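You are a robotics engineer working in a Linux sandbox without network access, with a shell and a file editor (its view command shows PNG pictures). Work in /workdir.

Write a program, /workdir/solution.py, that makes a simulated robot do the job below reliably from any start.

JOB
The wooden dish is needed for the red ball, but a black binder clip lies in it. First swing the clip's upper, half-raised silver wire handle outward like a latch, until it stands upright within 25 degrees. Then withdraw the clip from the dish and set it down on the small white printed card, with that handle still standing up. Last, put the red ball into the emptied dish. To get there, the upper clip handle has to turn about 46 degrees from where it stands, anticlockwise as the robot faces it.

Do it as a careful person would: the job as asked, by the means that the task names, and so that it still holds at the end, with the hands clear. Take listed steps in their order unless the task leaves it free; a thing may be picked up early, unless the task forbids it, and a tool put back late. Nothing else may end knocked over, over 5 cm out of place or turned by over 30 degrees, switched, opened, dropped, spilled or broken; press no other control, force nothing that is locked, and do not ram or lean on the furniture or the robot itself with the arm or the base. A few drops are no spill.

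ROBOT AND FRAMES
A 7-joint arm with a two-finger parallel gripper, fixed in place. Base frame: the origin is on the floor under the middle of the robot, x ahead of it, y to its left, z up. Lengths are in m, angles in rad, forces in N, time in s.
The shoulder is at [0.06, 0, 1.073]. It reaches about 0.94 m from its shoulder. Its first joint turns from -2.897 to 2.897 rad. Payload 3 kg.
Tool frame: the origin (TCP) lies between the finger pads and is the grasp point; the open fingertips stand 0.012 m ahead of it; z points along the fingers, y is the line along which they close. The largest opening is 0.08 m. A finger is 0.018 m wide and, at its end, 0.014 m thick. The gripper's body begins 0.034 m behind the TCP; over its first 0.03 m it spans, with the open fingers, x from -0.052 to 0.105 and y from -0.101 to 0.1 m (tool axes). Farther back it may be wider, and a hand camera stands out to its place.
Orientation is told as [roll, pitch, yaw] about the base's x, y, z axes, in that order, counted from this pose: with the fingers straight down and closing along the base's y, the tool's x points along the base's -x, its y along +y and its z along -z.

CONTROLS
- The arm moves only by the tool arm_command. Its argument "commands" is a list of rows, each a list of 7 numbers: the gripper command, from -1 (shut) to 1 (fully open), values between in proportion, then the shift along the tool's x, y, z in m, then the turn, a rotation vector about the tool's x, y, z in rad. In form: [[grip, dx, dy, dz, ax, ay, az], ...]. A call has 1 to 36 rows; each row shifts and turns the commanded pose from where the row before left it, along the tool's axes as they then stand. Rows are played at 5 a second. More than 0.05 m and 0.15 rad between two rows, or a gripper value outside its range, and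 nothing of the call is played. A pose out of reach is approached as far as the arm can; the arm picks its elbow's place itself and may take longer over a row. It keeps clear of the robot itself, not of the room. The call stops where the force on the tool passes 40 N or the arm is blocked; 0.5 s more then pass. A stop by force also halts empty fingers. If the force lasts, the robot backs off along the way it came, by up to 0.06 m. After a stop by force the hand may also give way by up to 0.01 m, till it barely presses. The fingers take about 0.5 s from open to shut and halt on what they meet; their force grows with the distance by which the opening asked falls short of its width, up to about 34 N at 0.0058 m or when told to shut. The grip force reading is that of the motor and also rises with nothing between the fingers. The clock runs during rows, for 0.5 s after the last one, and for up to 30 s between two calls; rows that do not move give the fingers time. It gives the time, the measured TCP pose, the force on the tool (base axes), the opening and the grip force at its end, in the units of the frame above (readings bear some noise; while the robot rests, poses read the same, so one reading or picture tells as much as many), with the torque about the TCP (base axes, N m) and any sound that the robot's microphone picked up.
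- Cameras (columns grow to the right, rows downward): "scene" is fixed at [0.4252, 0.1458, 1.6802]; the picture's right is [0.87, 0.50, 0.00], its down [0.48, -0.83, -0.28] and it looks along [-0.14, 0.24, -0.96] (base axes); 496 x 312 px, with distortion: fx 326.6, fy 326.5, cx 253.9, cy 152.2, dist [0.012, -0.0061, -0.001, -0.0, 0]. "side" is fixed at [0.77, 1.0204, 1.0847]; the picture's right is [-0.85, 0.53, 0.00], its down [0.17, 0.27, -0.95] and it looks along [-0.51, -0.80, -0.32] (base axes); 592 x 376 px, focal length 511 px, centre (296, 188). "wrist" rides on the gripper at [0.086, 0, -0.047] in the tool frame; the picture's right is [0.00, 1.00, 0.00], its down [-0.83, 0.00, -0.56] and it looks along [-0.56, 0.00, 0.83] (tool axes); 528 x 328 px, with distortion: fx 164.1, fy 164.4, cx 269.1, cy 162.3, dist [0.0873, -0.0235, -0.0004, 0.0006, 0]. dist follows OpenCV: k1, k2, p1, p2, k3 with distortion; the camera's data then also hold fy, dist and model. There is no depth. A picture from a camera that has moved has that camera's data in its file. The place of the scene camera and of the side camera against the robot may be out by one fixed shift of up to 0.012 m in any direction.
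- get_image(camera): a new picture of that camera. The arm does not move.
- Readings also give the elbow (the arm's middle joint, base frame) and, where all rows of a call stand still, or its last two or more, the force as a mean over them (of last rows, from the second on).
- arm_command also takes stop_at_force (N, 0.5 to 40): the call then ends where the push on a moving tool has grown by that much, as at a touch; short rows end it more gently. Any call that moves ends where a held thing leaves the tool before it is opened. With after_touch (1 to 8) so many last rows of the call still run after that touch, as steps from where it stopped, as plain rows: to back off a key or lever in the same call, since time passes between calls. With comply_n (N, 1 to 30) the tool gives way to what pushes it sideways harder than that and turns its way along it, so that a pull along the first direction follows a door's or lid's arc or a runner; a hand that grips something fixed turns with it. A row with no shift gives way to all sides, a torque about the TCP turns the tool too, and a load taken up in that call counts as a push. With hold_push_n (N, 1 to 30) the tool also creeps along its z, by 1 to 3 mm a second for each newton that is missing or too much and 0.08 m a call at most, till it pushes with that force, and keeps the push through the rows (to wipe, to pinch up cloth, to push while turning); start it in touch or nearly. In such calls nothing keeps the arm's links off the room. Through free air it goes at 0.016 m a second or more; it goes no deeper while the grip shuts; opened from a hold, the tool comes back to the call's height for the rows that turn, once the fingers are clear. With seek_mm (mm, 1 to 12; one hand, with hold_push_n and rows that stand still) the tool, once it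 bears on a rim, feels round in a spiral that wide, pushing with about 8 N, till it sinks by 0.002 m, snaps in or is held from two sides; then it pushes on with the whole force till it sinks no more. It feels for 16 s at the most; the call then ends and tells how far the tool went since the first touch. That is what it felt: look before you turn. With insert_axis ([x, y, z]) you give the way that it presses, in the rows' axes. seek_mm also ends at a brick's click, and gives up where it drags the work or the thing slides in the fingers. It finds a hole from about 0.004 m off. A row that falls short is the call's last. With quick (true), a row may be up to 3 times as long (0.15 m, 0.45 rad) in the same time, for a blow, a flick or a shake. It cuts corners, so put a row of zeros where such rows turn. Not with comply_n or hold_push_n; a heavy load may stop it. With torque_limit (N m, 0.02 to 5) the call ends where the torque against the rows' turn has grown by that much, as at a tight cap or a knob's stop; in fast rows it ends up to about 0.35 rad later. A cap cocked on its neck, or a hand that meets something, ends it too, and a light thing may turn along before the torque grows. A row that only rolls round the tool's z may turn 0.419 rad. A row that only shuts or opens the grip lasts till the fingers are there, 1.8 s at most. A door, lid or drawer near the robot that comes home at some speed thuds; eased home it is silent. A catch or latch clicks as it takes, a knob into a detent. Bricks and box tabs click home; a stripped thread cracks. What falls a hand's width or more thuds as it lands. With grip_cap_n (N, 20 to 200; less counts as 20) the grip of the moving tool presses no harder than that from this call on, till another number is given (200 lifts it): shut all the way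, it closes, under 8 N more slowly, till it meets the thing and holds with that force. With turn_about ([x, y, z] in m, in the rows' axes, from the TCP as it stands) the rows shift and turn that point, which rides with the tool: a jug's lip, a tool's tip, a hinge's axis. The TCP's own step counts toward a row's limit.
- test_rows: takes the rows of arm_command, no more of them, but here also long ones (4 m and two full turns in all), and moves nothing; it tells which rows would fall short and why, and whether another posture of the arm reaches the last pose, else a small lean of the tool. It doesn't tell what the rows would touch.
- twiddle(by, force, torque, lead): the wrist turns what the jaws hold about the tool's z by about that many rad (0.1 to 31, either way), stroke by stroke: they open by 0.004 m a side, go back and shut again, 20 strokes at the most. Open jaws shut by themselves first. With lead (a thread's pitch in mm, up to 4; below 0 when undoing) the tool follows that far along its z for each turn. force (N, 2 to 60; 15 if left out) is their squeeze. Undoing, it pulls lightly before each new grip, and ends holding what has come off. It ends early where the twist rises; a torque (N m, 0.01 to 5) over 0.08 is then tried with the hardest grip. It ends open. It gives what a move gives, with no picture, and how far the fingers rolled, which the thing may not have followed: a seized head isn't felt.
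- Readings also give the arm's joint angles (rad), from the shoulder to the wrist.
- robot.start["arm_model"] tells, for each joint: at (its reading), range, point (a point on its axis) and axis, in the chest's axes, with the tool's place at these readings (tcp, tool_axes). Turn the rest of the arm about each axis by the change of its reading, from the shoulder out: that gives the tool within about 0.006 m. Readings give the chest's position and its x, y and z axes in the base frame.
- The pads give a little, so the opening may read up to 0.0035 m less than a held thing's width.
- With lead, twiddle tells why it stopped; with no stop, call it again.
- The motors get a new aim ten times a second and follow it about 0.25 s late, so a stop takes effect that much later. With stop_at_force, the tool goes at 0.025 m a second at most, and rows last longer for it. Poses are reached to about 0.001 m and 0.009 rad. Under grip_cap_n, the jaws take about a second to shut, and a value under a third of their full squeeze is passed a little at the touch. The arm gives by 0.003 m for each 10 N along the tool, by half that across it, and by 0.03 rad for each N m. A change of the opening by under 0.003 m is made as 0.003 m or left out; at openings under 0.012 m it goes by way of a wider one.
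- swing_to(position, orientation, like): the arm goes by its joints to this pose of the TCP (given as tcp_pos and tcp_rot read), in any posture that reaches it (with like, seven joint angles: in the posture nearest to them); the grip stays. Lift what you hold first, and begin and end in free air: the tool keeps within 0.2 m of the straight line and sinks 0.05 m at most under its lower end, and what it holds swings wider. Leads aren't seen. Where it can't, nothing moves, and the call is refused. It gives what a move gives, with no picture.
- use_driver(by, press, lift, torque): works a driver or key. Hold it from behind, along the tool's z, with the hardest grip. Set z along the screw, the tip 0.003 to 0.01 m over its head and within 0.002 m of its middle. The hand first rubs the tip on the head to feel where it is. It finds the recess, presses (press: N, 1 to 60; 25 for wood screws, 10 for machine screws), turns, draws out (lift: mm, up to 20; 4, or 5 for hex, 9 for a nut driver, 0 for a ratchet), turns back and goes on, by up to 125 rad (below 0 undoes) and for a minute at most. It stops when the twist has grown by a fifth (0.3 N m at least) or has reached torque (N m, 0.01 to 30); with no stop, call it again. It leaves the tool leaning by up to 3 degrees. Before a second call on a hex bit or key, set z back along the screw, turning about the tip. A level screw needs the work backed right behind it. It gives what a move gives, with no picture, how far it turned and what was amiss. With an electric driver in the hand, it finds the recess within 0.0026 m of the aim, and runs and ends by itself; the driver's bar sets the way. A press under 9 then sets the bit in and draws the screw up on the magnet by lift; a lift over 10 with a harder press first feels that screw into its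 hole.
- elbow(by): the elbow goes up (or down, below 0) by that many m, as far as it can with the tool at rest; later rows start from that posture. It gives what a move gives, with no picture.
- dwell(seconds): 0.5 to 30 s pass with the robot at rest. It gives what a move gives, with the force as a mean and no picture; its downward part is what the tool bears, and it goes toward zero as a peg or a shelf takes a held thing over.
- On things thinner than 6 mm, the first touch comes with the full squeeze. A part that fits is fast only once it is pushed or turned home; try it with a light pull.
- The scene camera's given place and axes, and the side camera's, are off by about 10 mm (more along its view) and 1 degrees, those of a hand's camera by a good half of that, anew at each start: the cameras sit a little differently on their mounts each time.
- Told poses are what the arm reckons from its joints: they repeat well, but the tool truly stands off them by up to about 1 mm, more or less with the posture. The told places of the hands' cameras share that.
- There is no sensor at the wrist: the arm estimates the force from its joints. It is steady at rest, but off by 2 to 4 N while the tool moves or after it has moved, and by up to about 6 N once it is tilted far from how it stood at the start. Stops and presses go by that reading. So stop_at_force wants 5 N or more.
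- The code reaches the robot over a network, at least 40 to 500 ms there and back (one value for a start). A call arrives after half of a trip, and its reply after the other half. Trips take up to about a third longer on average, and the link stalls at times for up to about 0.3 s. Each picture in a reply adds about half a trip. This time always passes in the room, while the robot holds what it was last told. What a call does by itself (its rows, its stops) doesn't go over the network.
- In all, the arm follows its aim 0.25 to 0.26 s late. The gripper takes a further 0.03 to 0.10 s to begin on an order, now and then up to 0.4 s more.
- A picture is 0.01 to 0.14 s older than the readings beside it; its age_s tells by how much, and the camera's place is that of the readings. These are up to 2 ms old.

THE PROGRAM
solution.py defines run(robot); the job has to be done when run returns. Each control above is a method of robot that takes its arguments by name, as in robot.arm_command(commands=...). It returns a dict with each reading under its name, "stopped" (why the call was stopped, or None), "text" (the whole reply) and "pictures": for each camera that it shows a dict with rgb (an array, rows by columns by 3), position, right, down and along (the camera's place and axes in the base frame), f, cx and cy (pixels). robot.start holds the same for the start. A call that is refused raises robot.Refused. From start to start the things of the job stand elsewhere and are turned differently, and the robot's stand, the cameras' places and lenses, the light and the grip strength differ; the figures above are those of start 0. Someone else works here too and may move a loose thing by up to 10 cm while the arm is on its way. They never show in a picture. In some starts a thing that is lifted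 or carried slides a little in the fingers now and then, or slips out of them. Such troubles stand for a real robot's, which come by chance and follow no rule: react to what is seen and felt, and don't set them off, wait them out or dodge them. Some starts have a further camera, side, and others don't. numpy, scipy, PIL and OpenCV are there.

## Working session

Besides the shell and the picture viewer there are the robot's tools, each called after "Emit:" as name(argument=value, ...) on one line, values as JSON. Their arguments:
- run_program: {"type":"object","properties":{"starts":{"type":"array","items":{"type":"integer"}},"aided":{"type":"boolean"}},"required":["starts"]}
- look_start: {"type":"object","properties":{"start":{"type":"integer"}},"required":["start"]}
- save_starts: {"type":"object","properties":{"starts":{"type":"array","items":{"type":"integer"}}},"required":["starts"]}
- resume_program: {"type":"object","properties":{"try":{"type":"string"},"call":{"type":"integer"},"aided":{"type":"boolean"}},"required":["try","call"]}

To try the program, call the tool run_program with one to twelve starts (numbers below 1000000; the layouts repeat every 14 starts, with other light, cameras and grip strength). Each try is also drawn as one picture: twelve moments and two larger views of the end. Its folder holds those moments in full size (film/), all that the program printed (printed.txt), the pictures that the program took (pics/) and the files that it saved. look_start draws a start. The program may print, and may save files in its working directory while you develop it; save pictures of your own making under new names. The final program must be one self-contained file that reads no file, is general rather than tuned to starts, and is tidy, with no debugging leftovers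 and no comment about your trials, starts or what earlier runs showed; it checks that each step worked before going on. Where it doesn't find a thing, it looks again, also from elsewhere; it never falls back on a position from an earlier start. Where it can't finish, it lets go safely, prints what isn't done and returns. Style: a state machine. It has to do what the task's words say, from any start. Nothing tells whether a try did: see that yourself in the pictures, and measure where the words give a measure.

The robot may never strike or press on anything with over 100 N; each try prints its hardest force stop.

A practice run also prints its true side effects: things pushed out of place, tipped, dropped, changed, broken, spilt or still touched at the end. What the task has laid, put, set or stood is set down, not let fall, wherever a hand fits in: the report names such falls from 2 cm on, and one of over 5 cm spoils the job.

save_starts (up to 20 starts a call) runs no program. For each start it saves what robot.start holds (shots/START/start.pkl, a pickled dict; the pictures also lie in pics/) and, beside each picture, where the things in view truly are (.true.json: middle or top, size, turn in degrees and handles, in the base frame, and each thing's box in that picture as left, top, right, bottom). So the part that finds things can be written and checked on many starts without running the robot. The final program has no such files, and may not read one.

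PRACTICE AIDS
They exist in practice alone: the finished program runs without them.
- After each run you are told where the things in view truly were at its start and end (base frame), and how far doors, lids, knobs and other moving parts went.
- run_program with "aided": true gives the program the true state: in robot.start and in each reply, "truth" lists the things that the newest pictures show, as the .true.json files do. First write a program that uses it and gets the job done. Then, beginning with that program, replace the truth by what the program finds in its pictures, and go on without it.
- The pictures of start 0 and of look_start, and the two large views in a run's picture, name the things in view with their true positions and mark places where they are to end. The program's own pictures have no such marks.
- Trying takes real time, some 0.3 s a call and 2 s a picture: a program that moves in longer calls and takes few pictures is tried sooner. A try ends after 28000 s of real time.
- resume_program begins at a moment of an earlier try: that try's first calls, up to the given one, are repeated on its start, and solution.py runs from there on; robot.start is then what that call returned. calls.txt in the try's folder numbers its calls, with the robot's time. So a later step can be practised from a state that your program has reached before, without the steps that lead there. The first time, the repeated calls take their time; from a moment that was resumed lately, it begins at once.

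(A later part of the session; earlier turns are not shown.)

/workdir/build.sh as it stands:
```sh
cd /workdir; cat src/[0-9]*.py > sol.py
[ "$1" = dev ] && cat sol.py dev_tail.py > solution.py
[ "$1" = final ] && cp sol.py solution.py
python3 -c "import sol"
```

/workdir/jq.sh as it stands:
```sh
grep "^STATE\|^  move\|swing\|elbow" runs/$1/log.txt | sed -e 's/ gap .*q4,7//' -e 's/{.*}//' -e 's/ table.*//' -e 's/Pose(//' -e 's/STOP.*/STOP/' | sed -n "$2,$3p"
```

```bash
cd /workdir; for s in 212 16 2; do echo == $s; sh jq.sh 024_start$s 1 200 | sed -n '/STATE carry_clip/,/STATE set_ball_down/p' | cut -c1-260; done
```

```text
== 212
STATE carry_clip t 68.9
  move 26  [0.1781 0.2912 0.8238] yaw -10 lean [-0. -0.]) 2.06 -0.05 -0.94 2.98 -0.24 0.2 1.53  
STATE set_clip_down t 75.4
  move 2  [0.1797 0.2911 0.8246] yaw -10 lean [-0. -0.]) 2.05 -0.06 -0.94 2.98 -0.26 0.2 1.54  
  move 3  [0.179  0.2913 0.8017] yaw -10 lean [ 0. -0.]) 2.07 0.12 -0.71 2.94 0.61 0.13 0.94  
  move 13  [0.1796 0.2914 0.7842] yaw -10 lean [ 0. -0.]) 1.85 0.21 -0.43 2.88 0.92 0.1 0.7  
  move 1  [0.1796 0.2914 0.7841] yaw -10 lean [ 0. -0.]) 1.85 0.21 -0.43 2.88 0.92 0.1 0.7  
  move 10  [0.1792 0.2915 0.8234] yaw -10 lean [ 0. -0.]) 2.22 -0.06 -1.13 2.98 -0.32 0.19 1.58  
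STATE inspect_clip t 86.7
  move 10  [0.1811 0.2888 0.8497] yaw 40 lean [-0.  0.]) 2.14 -0.31 -1.19 2.95 -0.76 0.42 0.99  
  move 13  [0.1838 0.2885 0.8501] yaw 120 lean [-0.  0.]) 2.28 -0.45 -1.38 2.92 -0.99 0.54 -0.26  
  move 7  [0.1834 0.2884 1.0587] yaw 120 lean [ 0. -0.]) 2.01 -1.01 -0.74 2.73 -0.63 1.33 -0.36  
  move 19  [0.1608 0.3644 1.0584] yaw 0 lean [-0. -0.]) 1.73 -0.55 -0.4 2.6 -0.23 1.07 1.5  
  swing [0.1606 0.3641 1.0591] yaw 0 lean [0. 0.]) q [ 1.33 -0.52 -0.03  2.62 -0.01  1.03  1.31] None 103.3 time: 103.3 | tcp_pos: [0.1606, 0.3641, 1.0591] | tcp_rot: [0.007, 0.0, 0.002] | wrist_force: [0.4, 1.2, 0.4] | ft_torque: [-0.11, 0.1, 0.05] | finger_g
  move 19  [0.1839 0.2876 0.87  ] yaw 120 lean [-1.  0.]) 1.59 -0.27 -0.52 2.98 -0.34 0.43 -0.7  
STATE find_ball t 107.8
  move 1  [0.1838 0.2876 0.87  ] yaw 120 lean [-1.  0.]) 1.59 -0.27 -0.52 2.98 -0.34 0.43 -0.7  
  move 28  [0.5706 0.2868 0.8987] yaw -65 lean [0. 0.]) 1.24 0.47 -0.76 2.06 0.47 0.78 1.33  
  move 3  [0.5958 0.2329 0.9012] yaw -64 lean [-0. -0.]) 1.16 0.46 -0.77 2.07 0.46 0.78 1.23  
STATE pick_ball t 118.8
  move 1  [0.5957 0.2329 0.9011] yaw -64 lean [-0. -0.]) 1.16 0.46 -0.77 2.07 0.46 0.78 1.23  
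  move 4  [0.6184 0.1692 0.8391] yaw -66 lean [ 0. -0.]) 0.97 0.59 -0.68 2.06 0.58 0.68 1.05  
  move 16  [0.6166 0.1682 0.7721] yaw -66 lean [-0. -0.]) 0.89 0.73 -0.57 2.03 0.7 0.59 0.97  
  move 1  [0.6166 0.1682 0.7721] yaw -66 lean [-0. -0.]) 0.89 0.73 -0.57 2.03 0.7 0.59 0.97  
  move 7  [0.6166 0.1684 0.8568] yaw -66 lean [ 0. -0.]) 1.0 0.55 -0.71 2.08 0.55 0.71 1.07  
STATE carry_ball t 135.9
  move 36  [0.4446 0.5473 0.8137] yaw 45 lean [0. 0.]) 1.15 0.72 -0.22 1.72 0.23 0.72 0.03  
  move 5  [0.4245 0.5945 0.8124] yaw 58 lean [ 0. -0.]) 1.16 0.8 -0.16 1.58 0.16 0.78 -0.08  
STATE set_ball_down t 145.8
== 16
STATE carry_clip t 67.3
  move 26  [0.1799 0.2904 0.8238] yaw -10 lean [-0.  0.]) 0.66 -0.04 0.55 2.98 0.13 0.21 1.27  
STATE set_clip_down t 73.6
  move 2  [0.1808 0.2898 0.8241] yaw -10 lean [0. 0.]) 0.67 -0.04 0.55 2.99 0.16 0.19 1.24  
  move 3  [0.1804 0.2904 0.8018] yaw -10 lean [0. 1.]) 0.58 0.09 0.5 2.96 -0.28 0.12 1.54  
  move 13  [0.1803 0.2905 0.7853] yaw -10 lean [-0.  0.]) 0.78 0.17 0.24 2.92 -0.53 0.08 1.74 STOP
  move 1  [0.1803 0.2905 0.7853] yaw -10 lean [-0.  0.]) 0.78 0.17 0.24 2.92 -0.53 0.08 1.74  
  move 10  [0.18   0.2908 0.8249] yaw -10 lean [-0.  0.]) 0.6 -0.05 0.62 2.98 0.15 0.22 1.25  
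STATE inspect_clip t 84.5
  move 10  [0.1807 0.2886 0.85  ] yaw 40 lean [ 0. -0.]) 0.8 -0.18 0.44 3.0 0.25 0.31 0.31  
  move 13  [0.1833 0.2873 0.85  ] yaw 120 lean [-0. -0.]) 1.0 -0.17 0.2 3.0 0.11 0.31 -1.0  
STATE find_ball t 90.8
  move 1  [0.1833 0.2873 0.85  ] yaw 120 lean [-0. -0.]) 1.0 -0.17 0.2 3.0 0.11 0.31 -1.0  
  move 28  [0.5758 0.2658 0.8986] yaw -65 lean [-0.  0.]) 0.58 0.34 -0.1 2.1 0.04 0.71 1.59  
  move 3  [0.6012 0.2117 0.9002] yaw -65 lean [-0. -0.]) 0.5 0.33 -0.13 2.1 0.06 0.71 1.48  
STATE pick_ball t 103.0
  move 1  [0.6012 0.2116 0.9004] yaw -65 lean [ 0. -0.]) 0.5 0.33 -0.13 2.1 0.07 0.7 1.46  
  move 4  [0.6171 0.1698 0.8399] yaw -66 lean [-0.  0.]) 0.43 0.46 -0.13 2.09 0.1 0.6 1.37  
  move 16  [0.6166 0.1686 0.7715] yaw -65 lean [-0. -0.]) 0.41 0.61 -0.11 2.07 0.13 0.47 1.35  
  move 1  [0.6166 0.1687 0.7715] yaw -65 lean [-0. -0.]) 0.41 0.61 -0.11 2.07 0.13 0.47 1.35  
  move 7  [0.6159 0.1685 0.8572] yaw -65 lean [-0. -0.]) 0.44 0.42 -0.14 2.11 0.09 0.62 1.37  
STATE carry_ball t 118.8
  move 36  [0.445  0.5475 0.8139] yaw 45 lean [ 0. -0.]) 0.7 0.73 0.28 1.72 -0.29 0.72 0.35  
  move 5  [0.4245 0.5942 0.8121] yaw 59 lean [-0.  0.]) 0.75 0.82 0.32 1.57 -0.33 0.81 0.18  
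STATE set_ball_down t 128.4
== 2
STATE carry_clip t 63.5
  move 26  [0.1783 0.2885 0.821 ] yaw -10 lean [ 0. -0.]) 0.73 -0.03 0.47 2.99 0.07 0.18 1.32  
STATE set_clip_down t 69.5
  move 2  [0.1794 0.2878 0.8217] yaw -10 lean [0. 0.]) 0.74 -0.03 0.46 2.99 0.13 0.18 1.26  
  move 3  [0.1803 0.2877 0.8014] yaw -10 lean [ 0. -0.]) 0.73 0.08 0.36 2.97 -0.28 0.1 1.56  
  move 14  [0.1789 0.2872 0.7827] yaw -10 lean [ 0. -0.]) 0.87 0.18 0.14 2.93 -0.6 0.04 1.79 STOP
  move 1  [0.1788 0.2872 0.7827] yaw -10 lean [ 0. -0.]) 0.87 0.18 0.14 2.93 -0.6 0.04 1.79  
  move 10  [0.179  0.2878 0.8221] yaw -10 lean [ 0. -0.]) 0.64 -0.04 0.57 2.99 0.11 0.18 1.29  
STATE inspect_clip t 79.8
  move 10  [0.1792 0.2853 0.8485] yaw 40 lean [-0. -0.]) 0.85 -0.18 0.39 3.0 0.22 0.3 0.34  
  move 13  [0.1816 0.2842 0.8486] yaw 119 lean [-0.  0.]) 1.04 -0.17 0.14 3.01 0.09 0.3 -0.98  
STATE find_ball t 85.7
  move 1  [0.1817 0.2842 0.8486] yaw 119 lean [-0.  0.]) 1.04 -0.17 0.14 3.01 0.09 0.3 -0.98  
  move 28  [0.57   0.2823 0.8996] yaw -65 lean [-0.  0.]) 0.65 0.34 -0.15 2.09 0.07 0.72 1.59  
  move 3  [0.5942 0.2279 0.8988] yaw -65 lean [ 0. -0.]) 0.57 0.34 -0.17 2.11 0.09 0.7 1.48  
STATE pick_ball t 97.5
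  move 1  [0.5942 0.228  0.8989] yaw -65 lean [ 0. -0.]) 0.57 0.34 -0.17 2.11 0.09 0.7 1.48  
  move 4  [0.6169 0.1686 0.8386] yaw -65 lean [ 0. -0.]) 0.47 0.46 -0.17 2.1 0.14 0.58 1.34  
  move 16  [0.6167 0.1686 0.7709] yaw -65 lean [-0.  0.]) 0.45 0.62 -0.14 2.06 0.18 0.48 1.32  
  move 1  [0.6167 0.1686 0.7706] yaw -65 lean [-0.  0.]) 0.45 0.62 -0.14 2.06 0.18 0.48 1.32  
  move 7  [0.6167 0.1687 0.8557] yaw -65 lean [ 0. -0.]) 0.48 0.43 -0.18 2.1 0.13 0.62 1.35  
STATE carry_ball t 112.6
  move 36  [0.4459 0.5487 0.8119] yaw 45 lean [ 0. -0.]) 0.74 0.74 0.25 1.71 -0.25 0.72 0.33  
  move 5  [0.4241 0.5941 0.8122] yaw 58 lean [-0.  0.]) 0.77 0.82 0.3 1.57 -0.3 0.8 0.17  
STATE set_ball_down t 122.0
```

View /workdir/runs/024_start212/film.png

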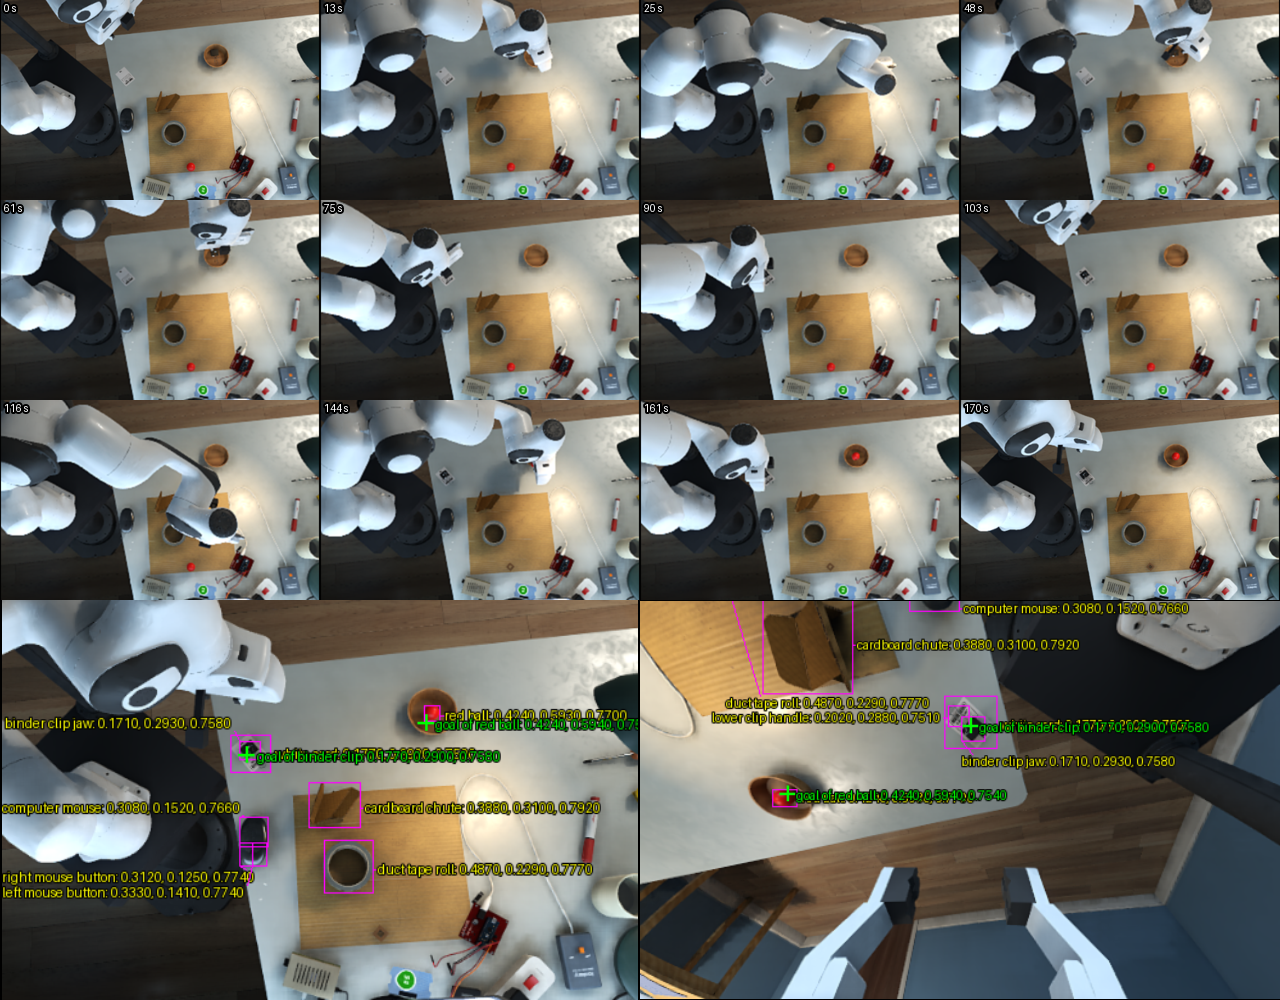

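```bash
cd /workdir; sh build.sh dev; echo "WOUND_UP = 1.7" >> solution.py; tail -3 solution.py
```

```text
    _sw(self); r=self.reading; _log('  swing',_fmt(self.pose),'q',np.round(r['joint angles'],2),r['stopped'],r['time'],r['text'][:200].replace('\n',' | '))
Arm.swing_to_first_posture=_s
WOUND_UP = 1.7
```

Emit:
run_program(starts=[212], aided=true)

```text
start 212: the program ran to its end; ended at 170 s after 93 calls; force stops 0; side effects: none; picture: runs/025_start212/film.png
truly, at the start (base frame, m): white card middle [0.177, 0.29, 0.75], turned -100.0 degrees; red ball middle [0.616, 0.17, 0.773], turned -135.0 degrees; wooden dish top [0.424, 0.594, 0.754], turned -135.0 degrees; cardboard chute middle [0.388, 0.31, 0.792], turned -135.0 degrees; computer mouse middle [0.308, 0.152, 0.766], turned -143.0 degrees; left mouse button middle [0.333, 0.141, 0.774], slid to -0.0 (shut 0.0, open 0.001); right mouse button middle [0.312, 0.125, 0.774], slid to -0.0 (shut 0.0, open 0.001)
truly, at the end (base frame, m): white card middle [0.177, 0.29, 0.75], turned -100.0 degrees; red ball middle [0.423, 0.593, 0.77], turned -11.0 degrees; wooden dish top [0.424, 0.594, 0.754], turned -135.0 degrees; binder clip jaw middle [0.17, 0.292, 0.758], turned to -0.0 degrees (shut 0.0, open 28.0); lower clip handle middle [0.2, 0.287, 0.751], turned to 0.0 degrees (shut 0.0, open 176.0); cardboard chute middle [0.388, 0.31, 0.792], turned -135.0 degrees; computer mouse middle [0.308, 0.152, 0.766], turned -143.0 degrees; right mouse button middle [0.312, 0.125, 0.774], slid to -0.0 (shut 0.0, open 0.001); left mouse button middle [0.333, 0.141, 0.774], slid to -0.0 (shut 0.0, open 0.001); duct tape roll middle [0.487, 0.229, 0.777], turned -135.0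 degrees
truly, parts that move: left mouse button slides from 0 (shut) to 1 (open) mm: -0 at the start, -0 to -0 on the way, -0 at the end; right mouse button slides from 0 (shut) to 1 (open) mm: -0 at the start, -0 to -0 on the way, -0 at the end; binder clip jaw turns from 0 (shut) to 28 (open) degrees: -0 at the start, -0 to -0 on the way, -0 at the end; lamp shade turns from 0 (shut) to -35 (open) degrees: -0 at the start, -0 to -0 on the way, -0 at the end; upper clip handle turns from 0 (shut) to 145 (open) degrees: 44.3 at the start, 44.1 to 87.4 on the way, 87.4 at the end; lower clip handle turns from 0 (shut) to 176 (open) degrees: 0 at the start, 0 to 0.1 on the way, 0 at the end; mouse wheel turns from 0 (shut) to 360 (open) degrees: 0 at the start, 0 to 0 on the way, 0 at the end; monitor screen turns from 0 (shut) to 16 (open) degrees: -0 at the start, -0 to -0 on the way, -0 at the end
Done.
```

```bash
cd /workdir; sh jq.sh 025_start212 1 200 | sed -n '/STATE find_ball/,/STATE set_ball_down/p' | cut -c1-160
```

```text
STATE find_ball t 92.7
  move 1  [0.1838 0.2877 0.8496] yaw 120 lean [0. 0.]) 2.26 -0.43 -1.37 2.92 -0.97 0.52 -0.27  
  move 28  [0.5697 0.2888 0.9011] yaw -64 lean [ 0. -0.]) 2.84 -0.51 -2.29 2.06 -0.53 0.81 1.99  
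  move 3  [0.5959 0.2329 0.9005] yaw -65 lean [ 0. -0.]) 2.73 -0.51 -2.28 2.06 -0.54 0.8 1.9  
  move 6  [0.55   0.2131 1.058 ] yaw -65 lean [ 0. -0.]) 2.37 0.07 -1.97 2.13 0.07 1.03 1.49  
  move 13  [0.3263 0.2995 1.0588] yaw -28 lean [ 0. -0.]) 2.86 0.83 -2.15 2.5 0.7 1.27 0.75  
  swing [0.1605 0.3646 1.0584] yaw 0 lean [ 0. -0.]) q [ 1.31 -0.51 -0.01  2.62 -0.01  1.04  1.31] None 115.0 time: 115.0 | tcp_pos: [0.1605, 0.3646, 1.0584] | 
  move 15  [0.5961 0.2321 0.92  ] yaw -65 lean [ 0. -0.]) 0.81 0.33 -0.42 2.08 0.19 0.76 1.41  
STATE pick_ball t 118.7
  move 1  [0.5959 0.2323 0.9201] yaw -65 lean [ 0. -0.]) 0.81 0.33 -0.42 2.08 0.19 0.76 1.41  
  move 4  [0.6172 0.1695 0.8406] yaw -65 lean [ 0. -0.]) 0.67 0.49 -0.37 2.09 0.3 0.61 1.23  
  move 16  [0.6173 0.1687 0.7721] yaw -66 lean [ 0. -0.]) 0.61 0.64 -0.3 2.06 0.38 0.5 1.19  
  move 1  [0.6173 0.1686 0.7722] yaw -66 lean [-0.  0.]) 0.62 0.64 -0.3 2.05 0.37 0.51 1.19  
  move 7  [0.6165 0.1693 0.8571] yaw -65 lean [ 0. -0.]) 0.68 0.45 -0.38 2.1 0.28 0.64 1.25  
STATE carry_ball t 136.1
  move 36  [0.4465 0.5479 0.8142] yaw 45 lean [ 0. -0.]) 0.89 0.71 0.07 1.72 -0.07 0.7 0.21  
  move 5  [0.4243 0.5948 0.8129] yaw 58 lean [ 0. -0.]) 0.92 0.79 0.12 1.58 -0.12 0.78 0.07  
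STATE set_ball_down t 145.8
```

```bash
cd /workdir; sed -n 110,245p src/10_view.py; cat src/20_dish.py
```

```text
    return Rotation.from_euler("xyz", reading["tcp_rot"]).as_matrix() @ FINGERS_DOWN


# ---------------------------------------------------------------- pictures

class Mount:
    """How a camera truly sits, against the place that its pictures tell."""

    def __init__(self):
        self.error = np.zeros(6)   # shift and turn, in the camera's axes
        self.offsets = []          # told camera place minus the place that the TCP reading gives

    @property
    def offset(self):
        return level(np.mean(self.offsets, axis=0)) if self.offsets else np.zeros(3)


class View:
    """A picture with its camera model."""

    def __init__(self, picture, mount=None, reading=None):
        self.rgb = np.asarray(picture["rgb"], np.float32)[:, :, :3]
        self.told_at = np.array(picture["position"], float)
        self.told_axes = np.array([picture[k] for k in ("right", "down", "along")], float).T
        self.focal = np.array([picture["f"], picture.get("fy", picture["f"])])
        self.middle = np.array([picture["cx"], picture["cy"]])
        self.dist = np.array(picture.get("dist", np.zeros(5)), float)
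        self.smooth = blur(self.rgb, 0.6)
        self.mount = mount or Mount()
        self.covered = np.zeros(self.rgb.shape[:2], np.uint8)
        self._pose_key = None
        if reading is not None:
            tcp, axes = np.array(reading["tcp_pos"]), tool_axes(reading)
            self.mount.offsets.append(self.told_at - tcp - axes @ CAMERA_AT)
            self._cover_hand(tcp, axes, reading["finger_gap"])

    def pose(self):
        key = self.mount.error.tobytes(), len(self.mount.offsets)
        if key != self._pose_key:
            at = self.told_at - self.mount.offset + self.told_axes @ self.mount.error[:3]
            self._pose_key, self._pose = key, (at, self.told_axes @ turn(self.mount.error[3:]))
        return self._pose

    @property
    def at(self):
        return self.pose()[0]

    def project(self, points):
        """Pixels of base-frame points; far outside the picture for what lies beside or behind."""
        at, axes = self.pose()
        local = (np.asarray(points) - at) @ axes
        depth = np.maximum(local[..., 2], 1e-6)
        x, y = local[..., 0] / depth, local[..., 1] / depth
        r2 = np.minimum(x * x + y * y, 3.2)
        k1, k2, p1, p2, k3 = self.dist
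        gain = 1 + r2 * (k1 + r2 * (k2 + r2 * k3))
        bent = np.stack([x * gain + 2 * p1 * x * y + p2 * (r2 + 2 * x * x),
                         y * gain + p1 * (r2 + 2 * y * y) + 2 * p2 * x * y], axis=-1)
        return np.where(r2[..., None] < 3.2, bent * self.focal + self.middle, -1e4)

    def rays(self, pixels):
        flat = ((np.asarray(pixels, float) - self.middle) / self.focal).reshape(-1, 1, 2)
        flat = cv2.undistortPoints(flat, np.eye(3), self.dist).reshape(np.shape(pixels))
        return unit(np.concatenate([flat, np.ones_like(flat[..., :1])], axis=-1) @ self.pose()[1].T)

    def on_plane(self, pixels, height):
        rays = self.rays(pixels)
        return self.at + rays * (height - self.at[2]) / np.minimum(rays[..., 2:], -1e-3)

    def shows(self, pixels, margin=3):
        size = np.array(self.rgb.shape[1::-1])
        inside = np.all((pixels >= margin) & (pixels <= size - 1 - margin), axis=-1)
        return inside & (sample(self.covered, pixels) == 0)

    def cover(self, points):
        """Leave out the part of the picture that a thing with these corners hides."""
        pixels = self.project(points)
        pixels = pixels[pixels[:, 0] > -1e3].astype(np.int32)
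        if len(pixels):
            cv2.fillConvexPoly(self.covered, cv2.convexHull(pixels), 1)

    def _cover_hand(self, tcp, axes, gap):
        self.cover(tcp + corners((-0.052, 0.05), (-0.1, 0.1), (-0.036, -0.034)) @ axes.T)
        for side, (half, across, along) in product((-1, 1), FINGER_COVERS):
            self.cover(tcp + corners((-half, half), side * np.add(gap / 2, across), along) @ axes.T)


def sample(image, pixels):
    """Values of an image at an array of pixel places."""
    pixels = np.asarray(pixels, np.float32)
    flat = pixels.reshape(-1, 2)
    count = len(flat)
    flat = np.concatenate([flat, np.zeros((-count % 1024, 2), np.float32)]).reshape(-1, 1024, 2)
    values = cv2.remap(image, flat, None, cv2.INTER_LINEAR, borderMode=cv2.BORDER_REPLICATE)
    return values.reshape((-1,) + image.shape[2:])[:count].reshape(pixels.shape[:-1] + image.shape[2:])


def edges_near(view, pixels, normals, span, mix):
    """Where this mix of the colours rises most, within span of each pixel along its normal; and which are clear."""
    steps = np.arange(-span - 3, span + 3.01, 0.25)
    profile = sample(view.rgb, pixels[:, None] + steps[:, None] * normals[:, None]) @ mix
    slope = 4 * ndimage.gaussian_filter1d(profile, 2.5, axis=1, order=1, mode="nearest")
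    peak = np.argmax(slope[:, 12:-12], axis=1) + 12
    rows = np.arange(len(pixels))
    window = peak[:, None] + np.arange(-6, 7)
    weight = np.maximum(slope[rows[:, None], window] - 0.6 * slope[rows, peak][:, None], 1e-9)
    found = pixels + normals * ((weight * steps[window]).sum(axis=1) / weight.sum(axis=1))[:, None]
    return found, view.shows(found) & (slope[rows, peak] > 3)


class Plan:
    """A view laid flat on a level plane: a square grid round a middle point."""

    def __init__(self, view, middle, reach, cell):
        steps = np.arange(-round(reach / cell), round(reach / cell) + 1) * cell
        x, y = np.meshgrid(steps, steps)
        self.cell = cell
        self.points = np.stack([x, y, 0 * x], axis=-1) + middle
        pixels = view.project(self.points)
        self.rgb = sample(view.rgb, pixels)
        self.seen = view.shows(pixels)

    def shifted(self, image, dx, dy):
        """At each cell, the image's value (dx, dy) m from it."""
        shift = np.float32([[1, 0, -dx / self.cell], [0, 1, -dy / self.cell]])
        return cv2.warpAffine(image, shift, image.shape[1::-1], borderMode=cv2.BORDER_REPLICATE)


def blur(image, sigma):
    return cv2.GaussianBlur(image, (0, 0), sigma)


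def woodiness(rgb):
    return (rgb[..., 0] - rgb[..., 2]) / (rgb[..., 0] + rgb[..., 2] + 12)


# ---------------------------------------------------------------- the dish

def spot_dish(view, middle, reach):
    """The best wooden disc of the dish's size with its rim at the height of middle: (score, place)."""
    plan = Plan(view, middle, reach, 0.004)
    wood = blur(np.clip(woodiness(plan.rgb), -0.1, 0.45), 0.6)
    seen = plan.seen.astype(np.float32)
    score = np.zeros_like(wood)
    angles = np.arange(20) * np.pi / 10
    for angle in angles:
        def ring(image, radius):
            return plan.shifted(image, *(radius * heading(angle)[:2]))
        inside = np.minimum(ring(wood, DISH_RADIUS - 0.005), ring(wood, DISH_RADIUS - 0.013) + 0.1)
        outside = np.maximum(ring(wood, DISH_RADIUS + 0.006), ring(wood, DISH_RADIUS + 0.022) - 0.1)
        score += np.clip((inside - outside) / 0.35, -0.3, 1) * ring(seen, DISH_RADIUS + 0.006) / len(angles)
    best = np.unravel_index(np.argmax(score), score.shape)
    return float(score[best]), plan.points[best]


def rim_edge(view, rim, span):
    """Pixels on the dish's outline, sought within span pixels of where this rim would show."""
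    points = rim + DISH_RADIUS * RING
    pixels = view.project(points)
    along = unit(np.roll(pixels, -1, axis=0) - np.roll(pixels, 1, axis=0))
    normals = along[:, ::-1] * [1, -1]
    normals *= np.sign(np.sum(normals * (view.project(points + 0.002 * RING) - pixels), axis=1))[:, None]
    wood = np.median(sample(view.rgb, view.project(rim + 0.8 * DISH_RADIUS * RING)), axis=0)
    found, clear = edges_near(view, pixels, normals, span, [-wood[2] / max(wood[0], 1.0), 0, 1])
    wall = RING * np.cos(DISH_WALL_SLOPE) - UP * np.sin(DISH_WALL_SLOPE)
    is_outline = np.sum(wall * unit(view.at - points), axis=1) < -0.03
    return found[is_outline & clear]


def rim_misfit(view, pixels, rim):
    """How many pixels each of these lies outside the rim's outline."""
    out = unit(view.on_plane(pixels, rim[2]) - rim)
    nearest = view.project(rim + DISH_RADIUS * out)
    along = unit(view.project(rim + DISH_RADIUS * (out + 0.01 * np.cross(UP, out))) - nearest)
    gap = pixels - nearest
    return gap[:, 1] * along[:, 0] - gap[:, 0] * along[:, 1]


def fit_rim(views, guess, free="place"):
    """The middle of the rim that fits the outline in all views, or None.

    With free="height" its height is fitted too, and with free="mount" also how the camera sits."""
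    spots = [spot_dish(view, guess, 0.14) for view in views]
    if min(score for score, _ in spots) < 0.4:
        return None
    rims, mount = [rim for _, rim in spots], views[0].mount
    first_error = mount.error
    values = np.r_[np.mean(rims, axis=0), first_error]
    scale = 0.003 * np.eye(9)[:{"place": 2, "height": 3, "mount": 9}[free]]

    def misfits(trial):
        mount.error = trial[3:]
        return [rim_misfit(view, pixels, trial[:3]) for view, pixels in zip(views, edges)]

    def residuals(change):
        trial = values + change @ scale
        return np.concatenate([np.concatenate(misfits(trial)) / 0.5, trial[3:6] / 0.006, trial[6:] / 0.01])

    for span in (12, 4, 2):
        edges = [rim_edge(view, rim, span) for view, rim in zip(views, rims)]
        if min(map(len, edges)) < 15:
            break
        change = optimize.least_squares(residuals, np.zeros(len(scale)), loss="soft_l1", xtol=1e-4, ftol=1e-5).x
        values = values + change @ scale
        rims = [values[:3]] * len(views)
    else:
        if max(np.median(abs(misfit)) for misfit in misfits(values)) < 0.8:
            return values[:3]
    mount.error = first_error
    return None
```

```bash
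cd /workdir; cat src/30_clip.py src/40_card.py src/50_ball.py
```

```text
# ---------------------------------------------------------------- the clip

CLIP_SECTION = np.array([[0.001, 0, 0.0012], [-CLIP_LENGTH, 0, CLIP_HEIGHT], [-CLIP_LENGTH, 0, 0]]) - HINGE_HEIGHT * UP
CLIP_BODY = np.array([corner + [0, side * CLIP_HALF_WIDTH, 0] for side in (-1, 1) for corner in CLIP_SECTION])


def clip_axes(poses, part="body"):
    """For each row of clip values, the axes of the body or of one of the wires: along it, along the hinge, up."""
    own = Rotation.from_rotvec(poses[:, 3:4] * UP) * Rotation.from_rotvec(poses[:, 4:7] * [1, 1, 0])
    return (own * Rotation.from_rotvec(poses[:, 6:] * [0, -1, 0]) if part == "upper" else own).as_matrix()


class Clip:
    """The clip's hinge, its yaw, its roll and pitch (as one rotation vector), and the angle between its handles."""

    def __init__(self, values, support=None):
        self.values = np.array(values, float)
        self.hinge, self.yaw, self.handle = self.values[:3], self.values[3], self.values[6]
        self.tilt = np.linalg.norm(self.values[4:6])
        self.axes = self.axes_of("body")
        self.body = self.hinge + CLIP_BODY @ self.axes.T
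        self.middle = self.body.mean(axis=0)
        self.support = support

    @classmethod
    def of(cls, hinge, axes, handle):
        lean = lean_of(axes[:, 2])
        yaw = azimuth(turn(-lean) @ axes[:, 0])
        return cls([*hinge, yaw, *(turn(-yaw * UP) @ lean)[:2], handle])

    @property
    def is_sure(self):
        return self.support["body"] > 0.28 and self.support["lower"] + self.support["upper"] > 0.55

    @property
    def is_flat(self):
        return self.tilt < rad(9)

    @property
    def merit(self):
        return sum(self.support.values())

    @cached_property
    def points(self):
        return np.vstack([self.body, *(self.points_of(part) for part in CLIP_PARTS)])

    @property
    def lowest(self):
        return self.points[:, 2].min()

    def axes_of(self, part):
        return clip_axes(self.values[None], part)[0]

    def points_of(self, part):
        return self.hinge + CLIP_PARTS[part][0] @ self.axes_of(part).T

    def holds(self):
        """Where it can be pinched, as (point, closing direction, width): across each loop, and along the body."""
        for part in ("upper", "lower"):
            along, side, _ = self.axes_of(part).T
            yield self.hinge + PINCH_DISTANCE * along, side, LOOP_WIDTH
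        end = CLIP_HALF_WIDTH * np.sign(self.axes[2, 1])
        yield self.hinge + self.axes @ [(0.002 - CLIP_LENGTH) / 2, end, 0.002], self.axes[:, 0], CLIP_LENGTH + 0.002

    def with_handle(self, handle):
        return Clip([*self.values[:6], handle])

    def hand_for(self, hand, place, yaw, tilt):
        """Where the hand that holds it has to go for it to rest on that place, with this yaw and at most this tilt."""
        lean = self.values[4:6] * min(1.0, tilt / max(self.tilt, 1e-6))
        goal = Clip([0, 0, 0, yaw, *lean, self.handle])
        rotation = goal.axes @ self.axes.T
        return Pose(place - goal.lowest * UP + rotation @ (hand.at - self.hinge), rotation @ hand.axes)

    def carried(self, before, after):
        """Where it is once the hand that holds it has gone from one pose to the other."""
        rotation = after.axes @ before.axes.T
        return Clip.of(after.at + rotation @ (self.hinge - before.at), rotation @ self.axes, self.handle)


def strokes(lines, spacing=0.0026):
    """Points along straight lines, each with its line's direction and the vectors that come with that line."""
    rows = []
    for start, end, *vectors in lines:
        run = np.subtract(end, start)
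        count = max(3, round(np.linalg.norm(run) / spacing))
        rows += [(start + run * (i + 0.5) / count, unit(run), *vectors) for i in range(count)]
    return np.array(rows, float).transpose(1, 0, 2)


def body_edges():
    """The body's edges, each with the normals of the face to its left and of the face to its right."""
    normals = {}
    for face in ((0, 1, 2), (5, 4, 3), (0, 3, 4, 1), (1, 4, 5, 2), (2, 5, 3, 0)):
        a, b, c = CLIP_BODY[list(face[:3])]
        for edge in zip(face, np.roll(face, -1)):
            normals[edge] = unit(np.cross(b - a, c - b))
    return strokes([(CLIP_BODY[i], CLIP_BODY[j], normals[i, j], normals[j, i]) for i, j in normals if i < j])


def wire_lines(height):
    return strokes([((a[0], side * a[1], height), (b[0], side * b[1], height))
                    for side in (-1, 1) for a, b in zip(WIRE_BENDS, WIRE_BENDS[1:])])


CLIP_PARTS = {"body": body_edges(), "lower": wire_lines(0.001 - HINGE_HEIGHT), "upper": wire_lines(0.0)}


def clip_support(views, poses, part, slack=0.0, thinning=1):
    """For each row of poses, from 0 to 1: how clearly the views show the body's outline, or one of the wires."""
    axes = clip_axes(poses, part).transpose(0, 2, 1)
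    points, directions, *normals = (rows[::thinning] @ axes for rows in CLIP_PARTS[part])
    points = points + poses[:, None, :3]
    total, count = 0.0, 1e-3
    for view in views:
        pixels = view.project(points)
        along = unit(view.project(points + 0.001 * directions) - pixels)
        across = ((1.2 if part == "body" else 1.7) + slack) * along[..., ::-1] * [1, -1]
        left, right = sample(view.smooth, pixels + across), sample(view.smooth, pixels - across)
        contrast = np.linalg.norm(left - right, axis=-1) / 2
        if part == "body":
            left_shows, right_shows = (np.sum(normal * (view.at - points), axis=-1) > 0 for normal in normals)
            counts = left_shows != right_shows
            contrast *= np.where((left[..., 0] < right[..., 0]) == left_shows, 1, 0.2)
        else:
            ridge = np.linalg.norm(sample(view.smooth, pixels) - (left + right) / 2, axis=-1)
            contrast, counts = 2 * np.maximum(ridge - 0.8 * contrast, 0), np.ones(contrast.shape)
        total = total + np.sum(np.where(view.shows(pixels), contrast / (contrast + 16), 0.1) * counts, axis=1)
        count = count + np.sum(counts, axis=1)
    return total / count * (poses[:, 6] > rad(12))


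def climb(merit, start, spread, rounds=9, tries=80):
    """The values near start with the highest merit, by a random search that narrows: (values, merit)."""
    random = np.random.default_rng(0)
    values = np.array(start, float)
    spread = np.diag(spread) if np.ndim(spread) == 1 else np.array(spread)
    for size in np.geomspace(1.0, 0.08, rounds):
        steps = size * random.normal(size=(tries, len(spread))) * (random.random((tries, len(spread))) < 0.6)
        trials = np.vstack([values, values + steps @ spread])
        merits = merit(trials)
        values = trials[np.argmax(merits)]
    return values, float(np.max(merits))


def refine_clip(views, clip, spread):
    """Fit the whole clip near a guess."""
    def merit(poses):
        return sum(clip_support(views, poses, part) for part in CLIP_PARTS)
    values = climb(merit, clip.values, spread)[0]
    return Clip(values, {part: float(clip_support(views, values[None], part)[0]) for part in CLIP_PARTS})


def with_best_handle(views, values, expected):
    """The clip with its upper handle where the wire shows best; the expected angle wins a near tie."""
    poses = np.tile(values, (140, 1))
    poses[:, 6] = rad(np.linspace(14, 152, 140))
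    favour = 1 + 0.3 * ramp(abs(poses[:, 6] - expected), rad(20), rad(10))
    return Clip(poses[np.argmax(favour * clip_support(views, poses, "upper"))])


def best_climb(poses, rough_merit, merit, spread, count):
    """Climb from so many unlike poses that promise most, and return the best values reached."""
    rough = np.concatenate([rough_merit(chunk) for chunk in np.array_split(poses, len(poses) // 4000 + 1)])
    turns = Rotation.from_matrix(clip_axes(poses)).as_quat()
    fits = []
    for _ in range(count):
        best = np.argmax(rough)
        fits.append(climb(merit, poses[best], spread, rounds=6))
        near = np.linalg.norm(poses[:, :3] - poses[best, :3], axis=1) < 0.006
        rough[near & (abs(turns @ turns[best]) > np.cos(0.2))] = -1
    return max(fits, key=lambda fit: fit[1])[0]


def dark_places(views, middle, reach):
    """Places within reach of middle that are dark enough, in some view, for the clip's body to lie there."""
    plans = [Plan(view, middle + 0.007 * UP, reach, 0.003) for view in views]
    shade = np.min([blur(plan.rgb[..., 0], 1) / (np.percentile(plan.rgb[..., 0], 85) + 1) for plan in plans], axis=0)
    places = plans[0].points - 0.007 * UP
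    inside = np.linalg.norm(places - middle, axis=-1) <= reach
    return places[inside][np.argsort(shade[inside])[:900]]


def find_clip(views, middle, reach, handle):
    """The best fit of a clip that lies flat on the level of middle, with its body within reach of it."""
    def merit(trials, slack=0.4, thinning=2):
        return sum(weight * clip_support(views, trials, part, slack, thinning)
                   for part, weight in (("body", 2), ("lower", 1)))
    poses = np.array([[*(place + HINGE_HEIGHT * UP + CLIP_LENGTH / 2 * heading(yaw)), yaw, 0, 0, handle]
                      for place in dark_places(views, middle, reach) for yaw in rad(np.arange(-180, 180, 8))])
    values = best_climb(poses, lambda trials: merit(trials, 1.2, 3), merit, [0.002, 0.002, 0.001, 0.1, 0, 0, 0], 30)
    return refine_clip(views, with_best_handle(views, values, handle), [0.0007, 0.0007, 0.0007, 0.03, 0, 0, 0.04])


def find_tumbled_clip(views, middle, reach, handle):
    """The best fit of a clip in any attitude that rests on the level of middle, with its body within reach of it."""
    def merit(trials):
        return sum(weight * clip_support(views, trials, part, 0.6, 2)
                   for part, weight in (("body", 2), ("lower", 1), ("upper", 1)))
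    attitudes = Rotation.from_quat(np.random.default_rng(0).normal(size=(4000, 4))).as_matrix()
    clips = [Clip.of(np.zeros(3), axes, handle) for axes in attitudes]
    values = np.array([[*-clip.middle, *clip.values[3:]] for clip in clips])
    heights = np.array([clip.middle[2] - clip.lowest for clip in clips])
    poses = np.vstack([values[abs(heights - (core[2] - middle[2])) < 0.004] + [*core, 0, 0, 0, 0]
                       for core in dark_cores(views, middle, reach)])
    spread = np.diag([0.002, 0.002, 0.002, 0.1, 0.1, 0.1, 0])
    values = best_climb(poses, lambda trials: clip_support(views, trials, "body", 1.5, 3), merit, spread, 60)
    spread = np.vstack([spread, [0, 0, 0, 0, 0, 0, 0.1], [0, 0, 0, 0, 0, 0.1, 0.1]])
    values = climb(merit, with_best_handle(views, values, handle).values, 0.7 * spread, 9, 400)[0]
    return refine_clip(views, Clip(values), 0.35 * spread)


def find_any_clip(views, middle, reach, handle, rim):
    """The best fit of a clip that lies flat, unless one that has tumbled or lies on the rim fits clearly better."""
    flat, odd = find_clip(views, middle, reach, handle), [find_tumbled_clip(views, middle, reach, handle)]
    if apart(middle, rim) < reach:
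        odd.append(find_clip(views, rim + RIM_RISE * UP, DISH_RADIUS + 0.012, handle))
    best = max(odd, key=lambda clip: clip.merit)
    return flat if best.merit < flat.merit + 0.1 else best


def dark_cores(views, middle, reach):
    """The points over the level of middle, and within reach of it, that look darkest from all sides."""
    plans = [[Plan(view, middle + height * UP, reach, 0.004) for view in views] for height in np.arange(1, 8) * 0.004]
    shade = np.array([np.mean([np.log(blur(plan.rgb[..., 0], 0.7) + 15) for plan in row], axis=0) for row in plans])
    return np.array([row[0].points for row in plans]).reshape(-1, 3)[np.argsort(shade, axis=None)[:200]]


def held_clip(view, clip, hand):
    """The clip in the fingers: as known, unless the view clearly shows that it has slid along, tipped or twisted."""
    x, y, z = hand.axes.T
    slides = [hand.shifted(by) for by in (0.003 * x, 0.001 * y, 0.003 * z, 0.004 * unit(view.at - clip.hinge))]
    slides += [hand.turned(by, hand.at) for by in (0.1 * y, 0.06 * z)]
    spread = wrap(np.array([clip.carried(hand, slid).values - clip.values for slid in slides]))
    rough = climb(lambda poses: clip_support([view], poses, "body", 1.5, 2), clip.values, 1.5 * spread, 6, 200)[0]
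    slid = max((refine_clip([view], Clip(guess), 0.5 * spread) for guess in (clip.values, rough)),
               key=lambda fit: fit.merit)
    as_known = refine_clip([view], clip, [0.0008, 0.0008, 0.0008, 0.02, 0.01, 0.01, 0.02])
    return slid if slid.is_sure and slid.merit > as_known.merit + 0.25 else clip


# ---------------------------------------------------------------- the card

class Card:
    """The card's middle and the way its printed heading lies from there."""

    def __init__(self, middle, yaw):
        self.middle, self.yaw = middle, yaw

    def margin(self, points):
        """How far inside the card's edges the outermost of these points lies."""
        local = (np.atleast_2d(points) - self.middle) @ turn(self.yaw * UP)
        return float(np.min(CARD_HALF - abs(local[:, :2])))


def print_match(ink, seen, cell, yaw):
    """At each cell, the correlation of the ink in sight round it with the print of a card that lay there."""
    steps = np.arange(-round(0.05 / cell), round(0.05 / cell) + 1) * cell
    x, y = np.meshgrid(steps, steps)
    along, across = x * np.cos(yaw) + y * np.sin(yaw), y * np.cos(yaw) - x * np.sin(yaw)

    def patch(start, end, half):
        inside = np.minimum(np.minimum(along - start, end - along), half - abs(across))
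        return ramp(inside, -0.003, 0.003).astype(np.float32)
    area = patch(-CARD_HALF[0] - 0.004, CARD_HALF[0] + 0.004, CARD_HALF[1] + 0.004)
    area /= area.sum()
    pattern = sum(darkness * patch(*where) for *where, darkness in CARD_PRINT)
    share = np.maximum(cv2.filter2D(seen, -1, area), 0.05)

    def mean(ink_power, pattern_power):
        return cv2.filter2D(seen * ink ** ink_power, -1, area * pattern ** pattern_power) / share
    ink_mean, pattern_mean = mean(1, 0), mean(0, 1)
    spreads = (abs(mean(2, 0) - ink_mean ** 2) + 0.0002) * (abs(mean(0, 2) - pattern_mean ** 2) + 0.0002)
    return np.maximum(mean(1, 1) - ink_mean * pattern_mean, 0) / np.sqrt(spreads) * ramp(share, 0.1, 0.7)


def outline_match(plan, pale, seen, yaw):
    """At each cell, how much of a card's outline in sight round it is paler inside than outside."""
    round_it = [(x * CARD_HALF[0], y * CARD_HALF[1], 0) for x, y in ((1, -1), (1, 1), (-1, 1), (-1, -1), (1, -1))]
    sides = [(a, b, np.cross(unit(np.subtract(b, a)), UP)) for a, b in zip(round_it, round_it[1:])]
    points, _, normals = strokes(sides, 0.012) @ turn(yaw * UP).T
    rises, shown = [], []
    for point, normal in zip(points, normals):
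        inside, outside = (plan.shifted(pale, *(point + way * normal)[:2]) for way in (-0.004, 0.004))
        shown.append(plan.shifted(seen, *point[:2]))
        rises.append(ramp(inside - outside, 0.0, 0.03) * shown[-1])
    return np.mean(rises, axis=0) / np.maximum(np.mean(shown, axis=0), 0.6)


def spot_card(view, middle, reach, yaws=rad(np.arange(0, 180, 10))):
    """The best match of the white printed card on the level of middle: (score, card)."""
    plan = Plan(view, middle, reach + 0.06, 0.003)
    rgb = blur(plan.rgb, 0.5) + 8
    paper = cv2.morphologyEx(rgb, cv2.MORPH_CLOSE, np.ones((5, 5), np.uint8))
    seen = cv2.erode(plan.seen.astype(np.float32), np.ones((3, 3), np.uint8))
    ink = np.minimum(1 - rgb.sum(axis=-1) / paper.sum(axis=-1), 0.4)
    logs = np.log(paper)
    colour = np.ptp(logs, axis=-1)
    pale = logs[..., 0] - 0.8 * logs[..., 1] - 2 * np.maximum(colour - 0.4, 0)
    white = ramp(blur(colour * seen, 4) / (blur(seen, 4) + 1e-3), 0.6, 0.4)
    white *= np.linalg.norm(plan.points - middle, axis=-1) < reach + 0.002
    inked = np.where(seen > 0, np.maximum(ramp(ink, -0.06, 0.1), 0.5), 0.85).astype(np.float32)
    best = (-1.0, None)
    for yaw in yaws:
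        outline = white * (0.4 + 0.6 * outline_match(plan, pale, seen, yaw))
        for way in (yaw, yaw - np.pi):
            number = plan.shifted(inked, *(CARD_NUMBER_AT * heading(way))[:2])
            score = outline * number * print_match(ink, seen, plan.cell, way)
            index = np.unravel_index(np.argmax(score), score.shape)
            if score[index] > best[0]:
                best = float(score[index]), Card(plan.points[index], way)
    return best


def clutter(views, card, points):
    """The share of these points that hang over something else than the bare table round the card."""
    shares = []
    for view in views:
        bare = np.median(sample(view.smooth, view.project(card.middle + 0.05 * RING)), axis=0)
        pixels = view.project(level(points) + card.middle[2] * UP)
        colours = sample(view.smooth, pixels)
        other = (abs(woodiness(colours) - woodiness(bare)) > 0.15) | (colours.sum(axis=-1) < 0.4 * bare.sum())
        shares.append(np.mean(other & view.shows(pixels)))
    return float(np.mean(shares)) if shares else 0.0


# ---------------------------------------------------------------- the ball

def red_patches(view):
    """The convex outline of each red patch, and the share of it that is red."""
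    red, green, blue = np.moveaxis(view.smooth, -1, 0)
    redness = cv2.resize((red - green) / (red + green + 10) * (red > blue), None, fx=3, fy=3)
    disc = cv2.getStructuringElement(cv2.MORPH_ELLIPSE, (9, 9))
    for least in (0.42, 0.55):
        mask = cv2.morphologyEx((redness > least).astype(np.uint8), cv2.MORPH_OPEN, disc)
        for contour in cv2.findContours(mask, cv2.RETR_EXTERNAL, cv2.CHAIN_APPROX_NONE)[0]:
            if len(contour) >= 30:
                hull = cv2.convexHull(contour)
                ring = np.vstack([hull[:, 0], hull[:1, 0]])
                run = np.r_[0, np.cumsum(np.linalg.norm(np.diff(ring, axis=0), axis=1))]
                even = np.linspace(0, run[-1], 48, endpoint=False)
                outline = np.stack([np.interp(even, run, ring[:, k]) for k in (0, 1)], axis=1)
                yield (outline - 1) / 3, cv2.contourArea(contour) / cv2.contourArea(hull)


def spot_balls(view, table):
    """Round red things of the ball's size that lie on or just over the table, best first: (score, place)."""
    found = []
    for outline, filled in red_patches(view):
        shown = view.shows(outline, 1)
        if np.mean(shown) < 0.55:
            continue
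        rays = view.rays(outline[shown])
        ray = unit(np.linalg.lstsq(rays, np.ones(len(rays)), rcond=None)[0])
        angles = np.arccos(np.minimum(rays @ ray, 1))
        distance = (table + BALL_RADIUS + 0.003 - view.at[2]) / min(ray[2], -1e-3)
        size = np.sin(np.mean(angles) + 0.7 / view.focal[0]) * distance / BALL_RADIUS
        score = (ramp(np.std(angles) / np.mean(angles), 0.15, 0.03) * ramp(abs(np.log(size)), 0.35, 0.08)
                 * ramp(filled, 0.65, 0.9))
        if score > 0.1:
            found.append((float(score), view.at + distance * ray))
    return sorted(found, key=lambda ball: -ball[0])
```

```bash
cd /workdir; sh build.sh final; cp solution.py final_v2.py; awk 'length>120' solution.py | wc -l; python3 -m pyflakes solution.py 2>/dev/null
```

```text
0
```

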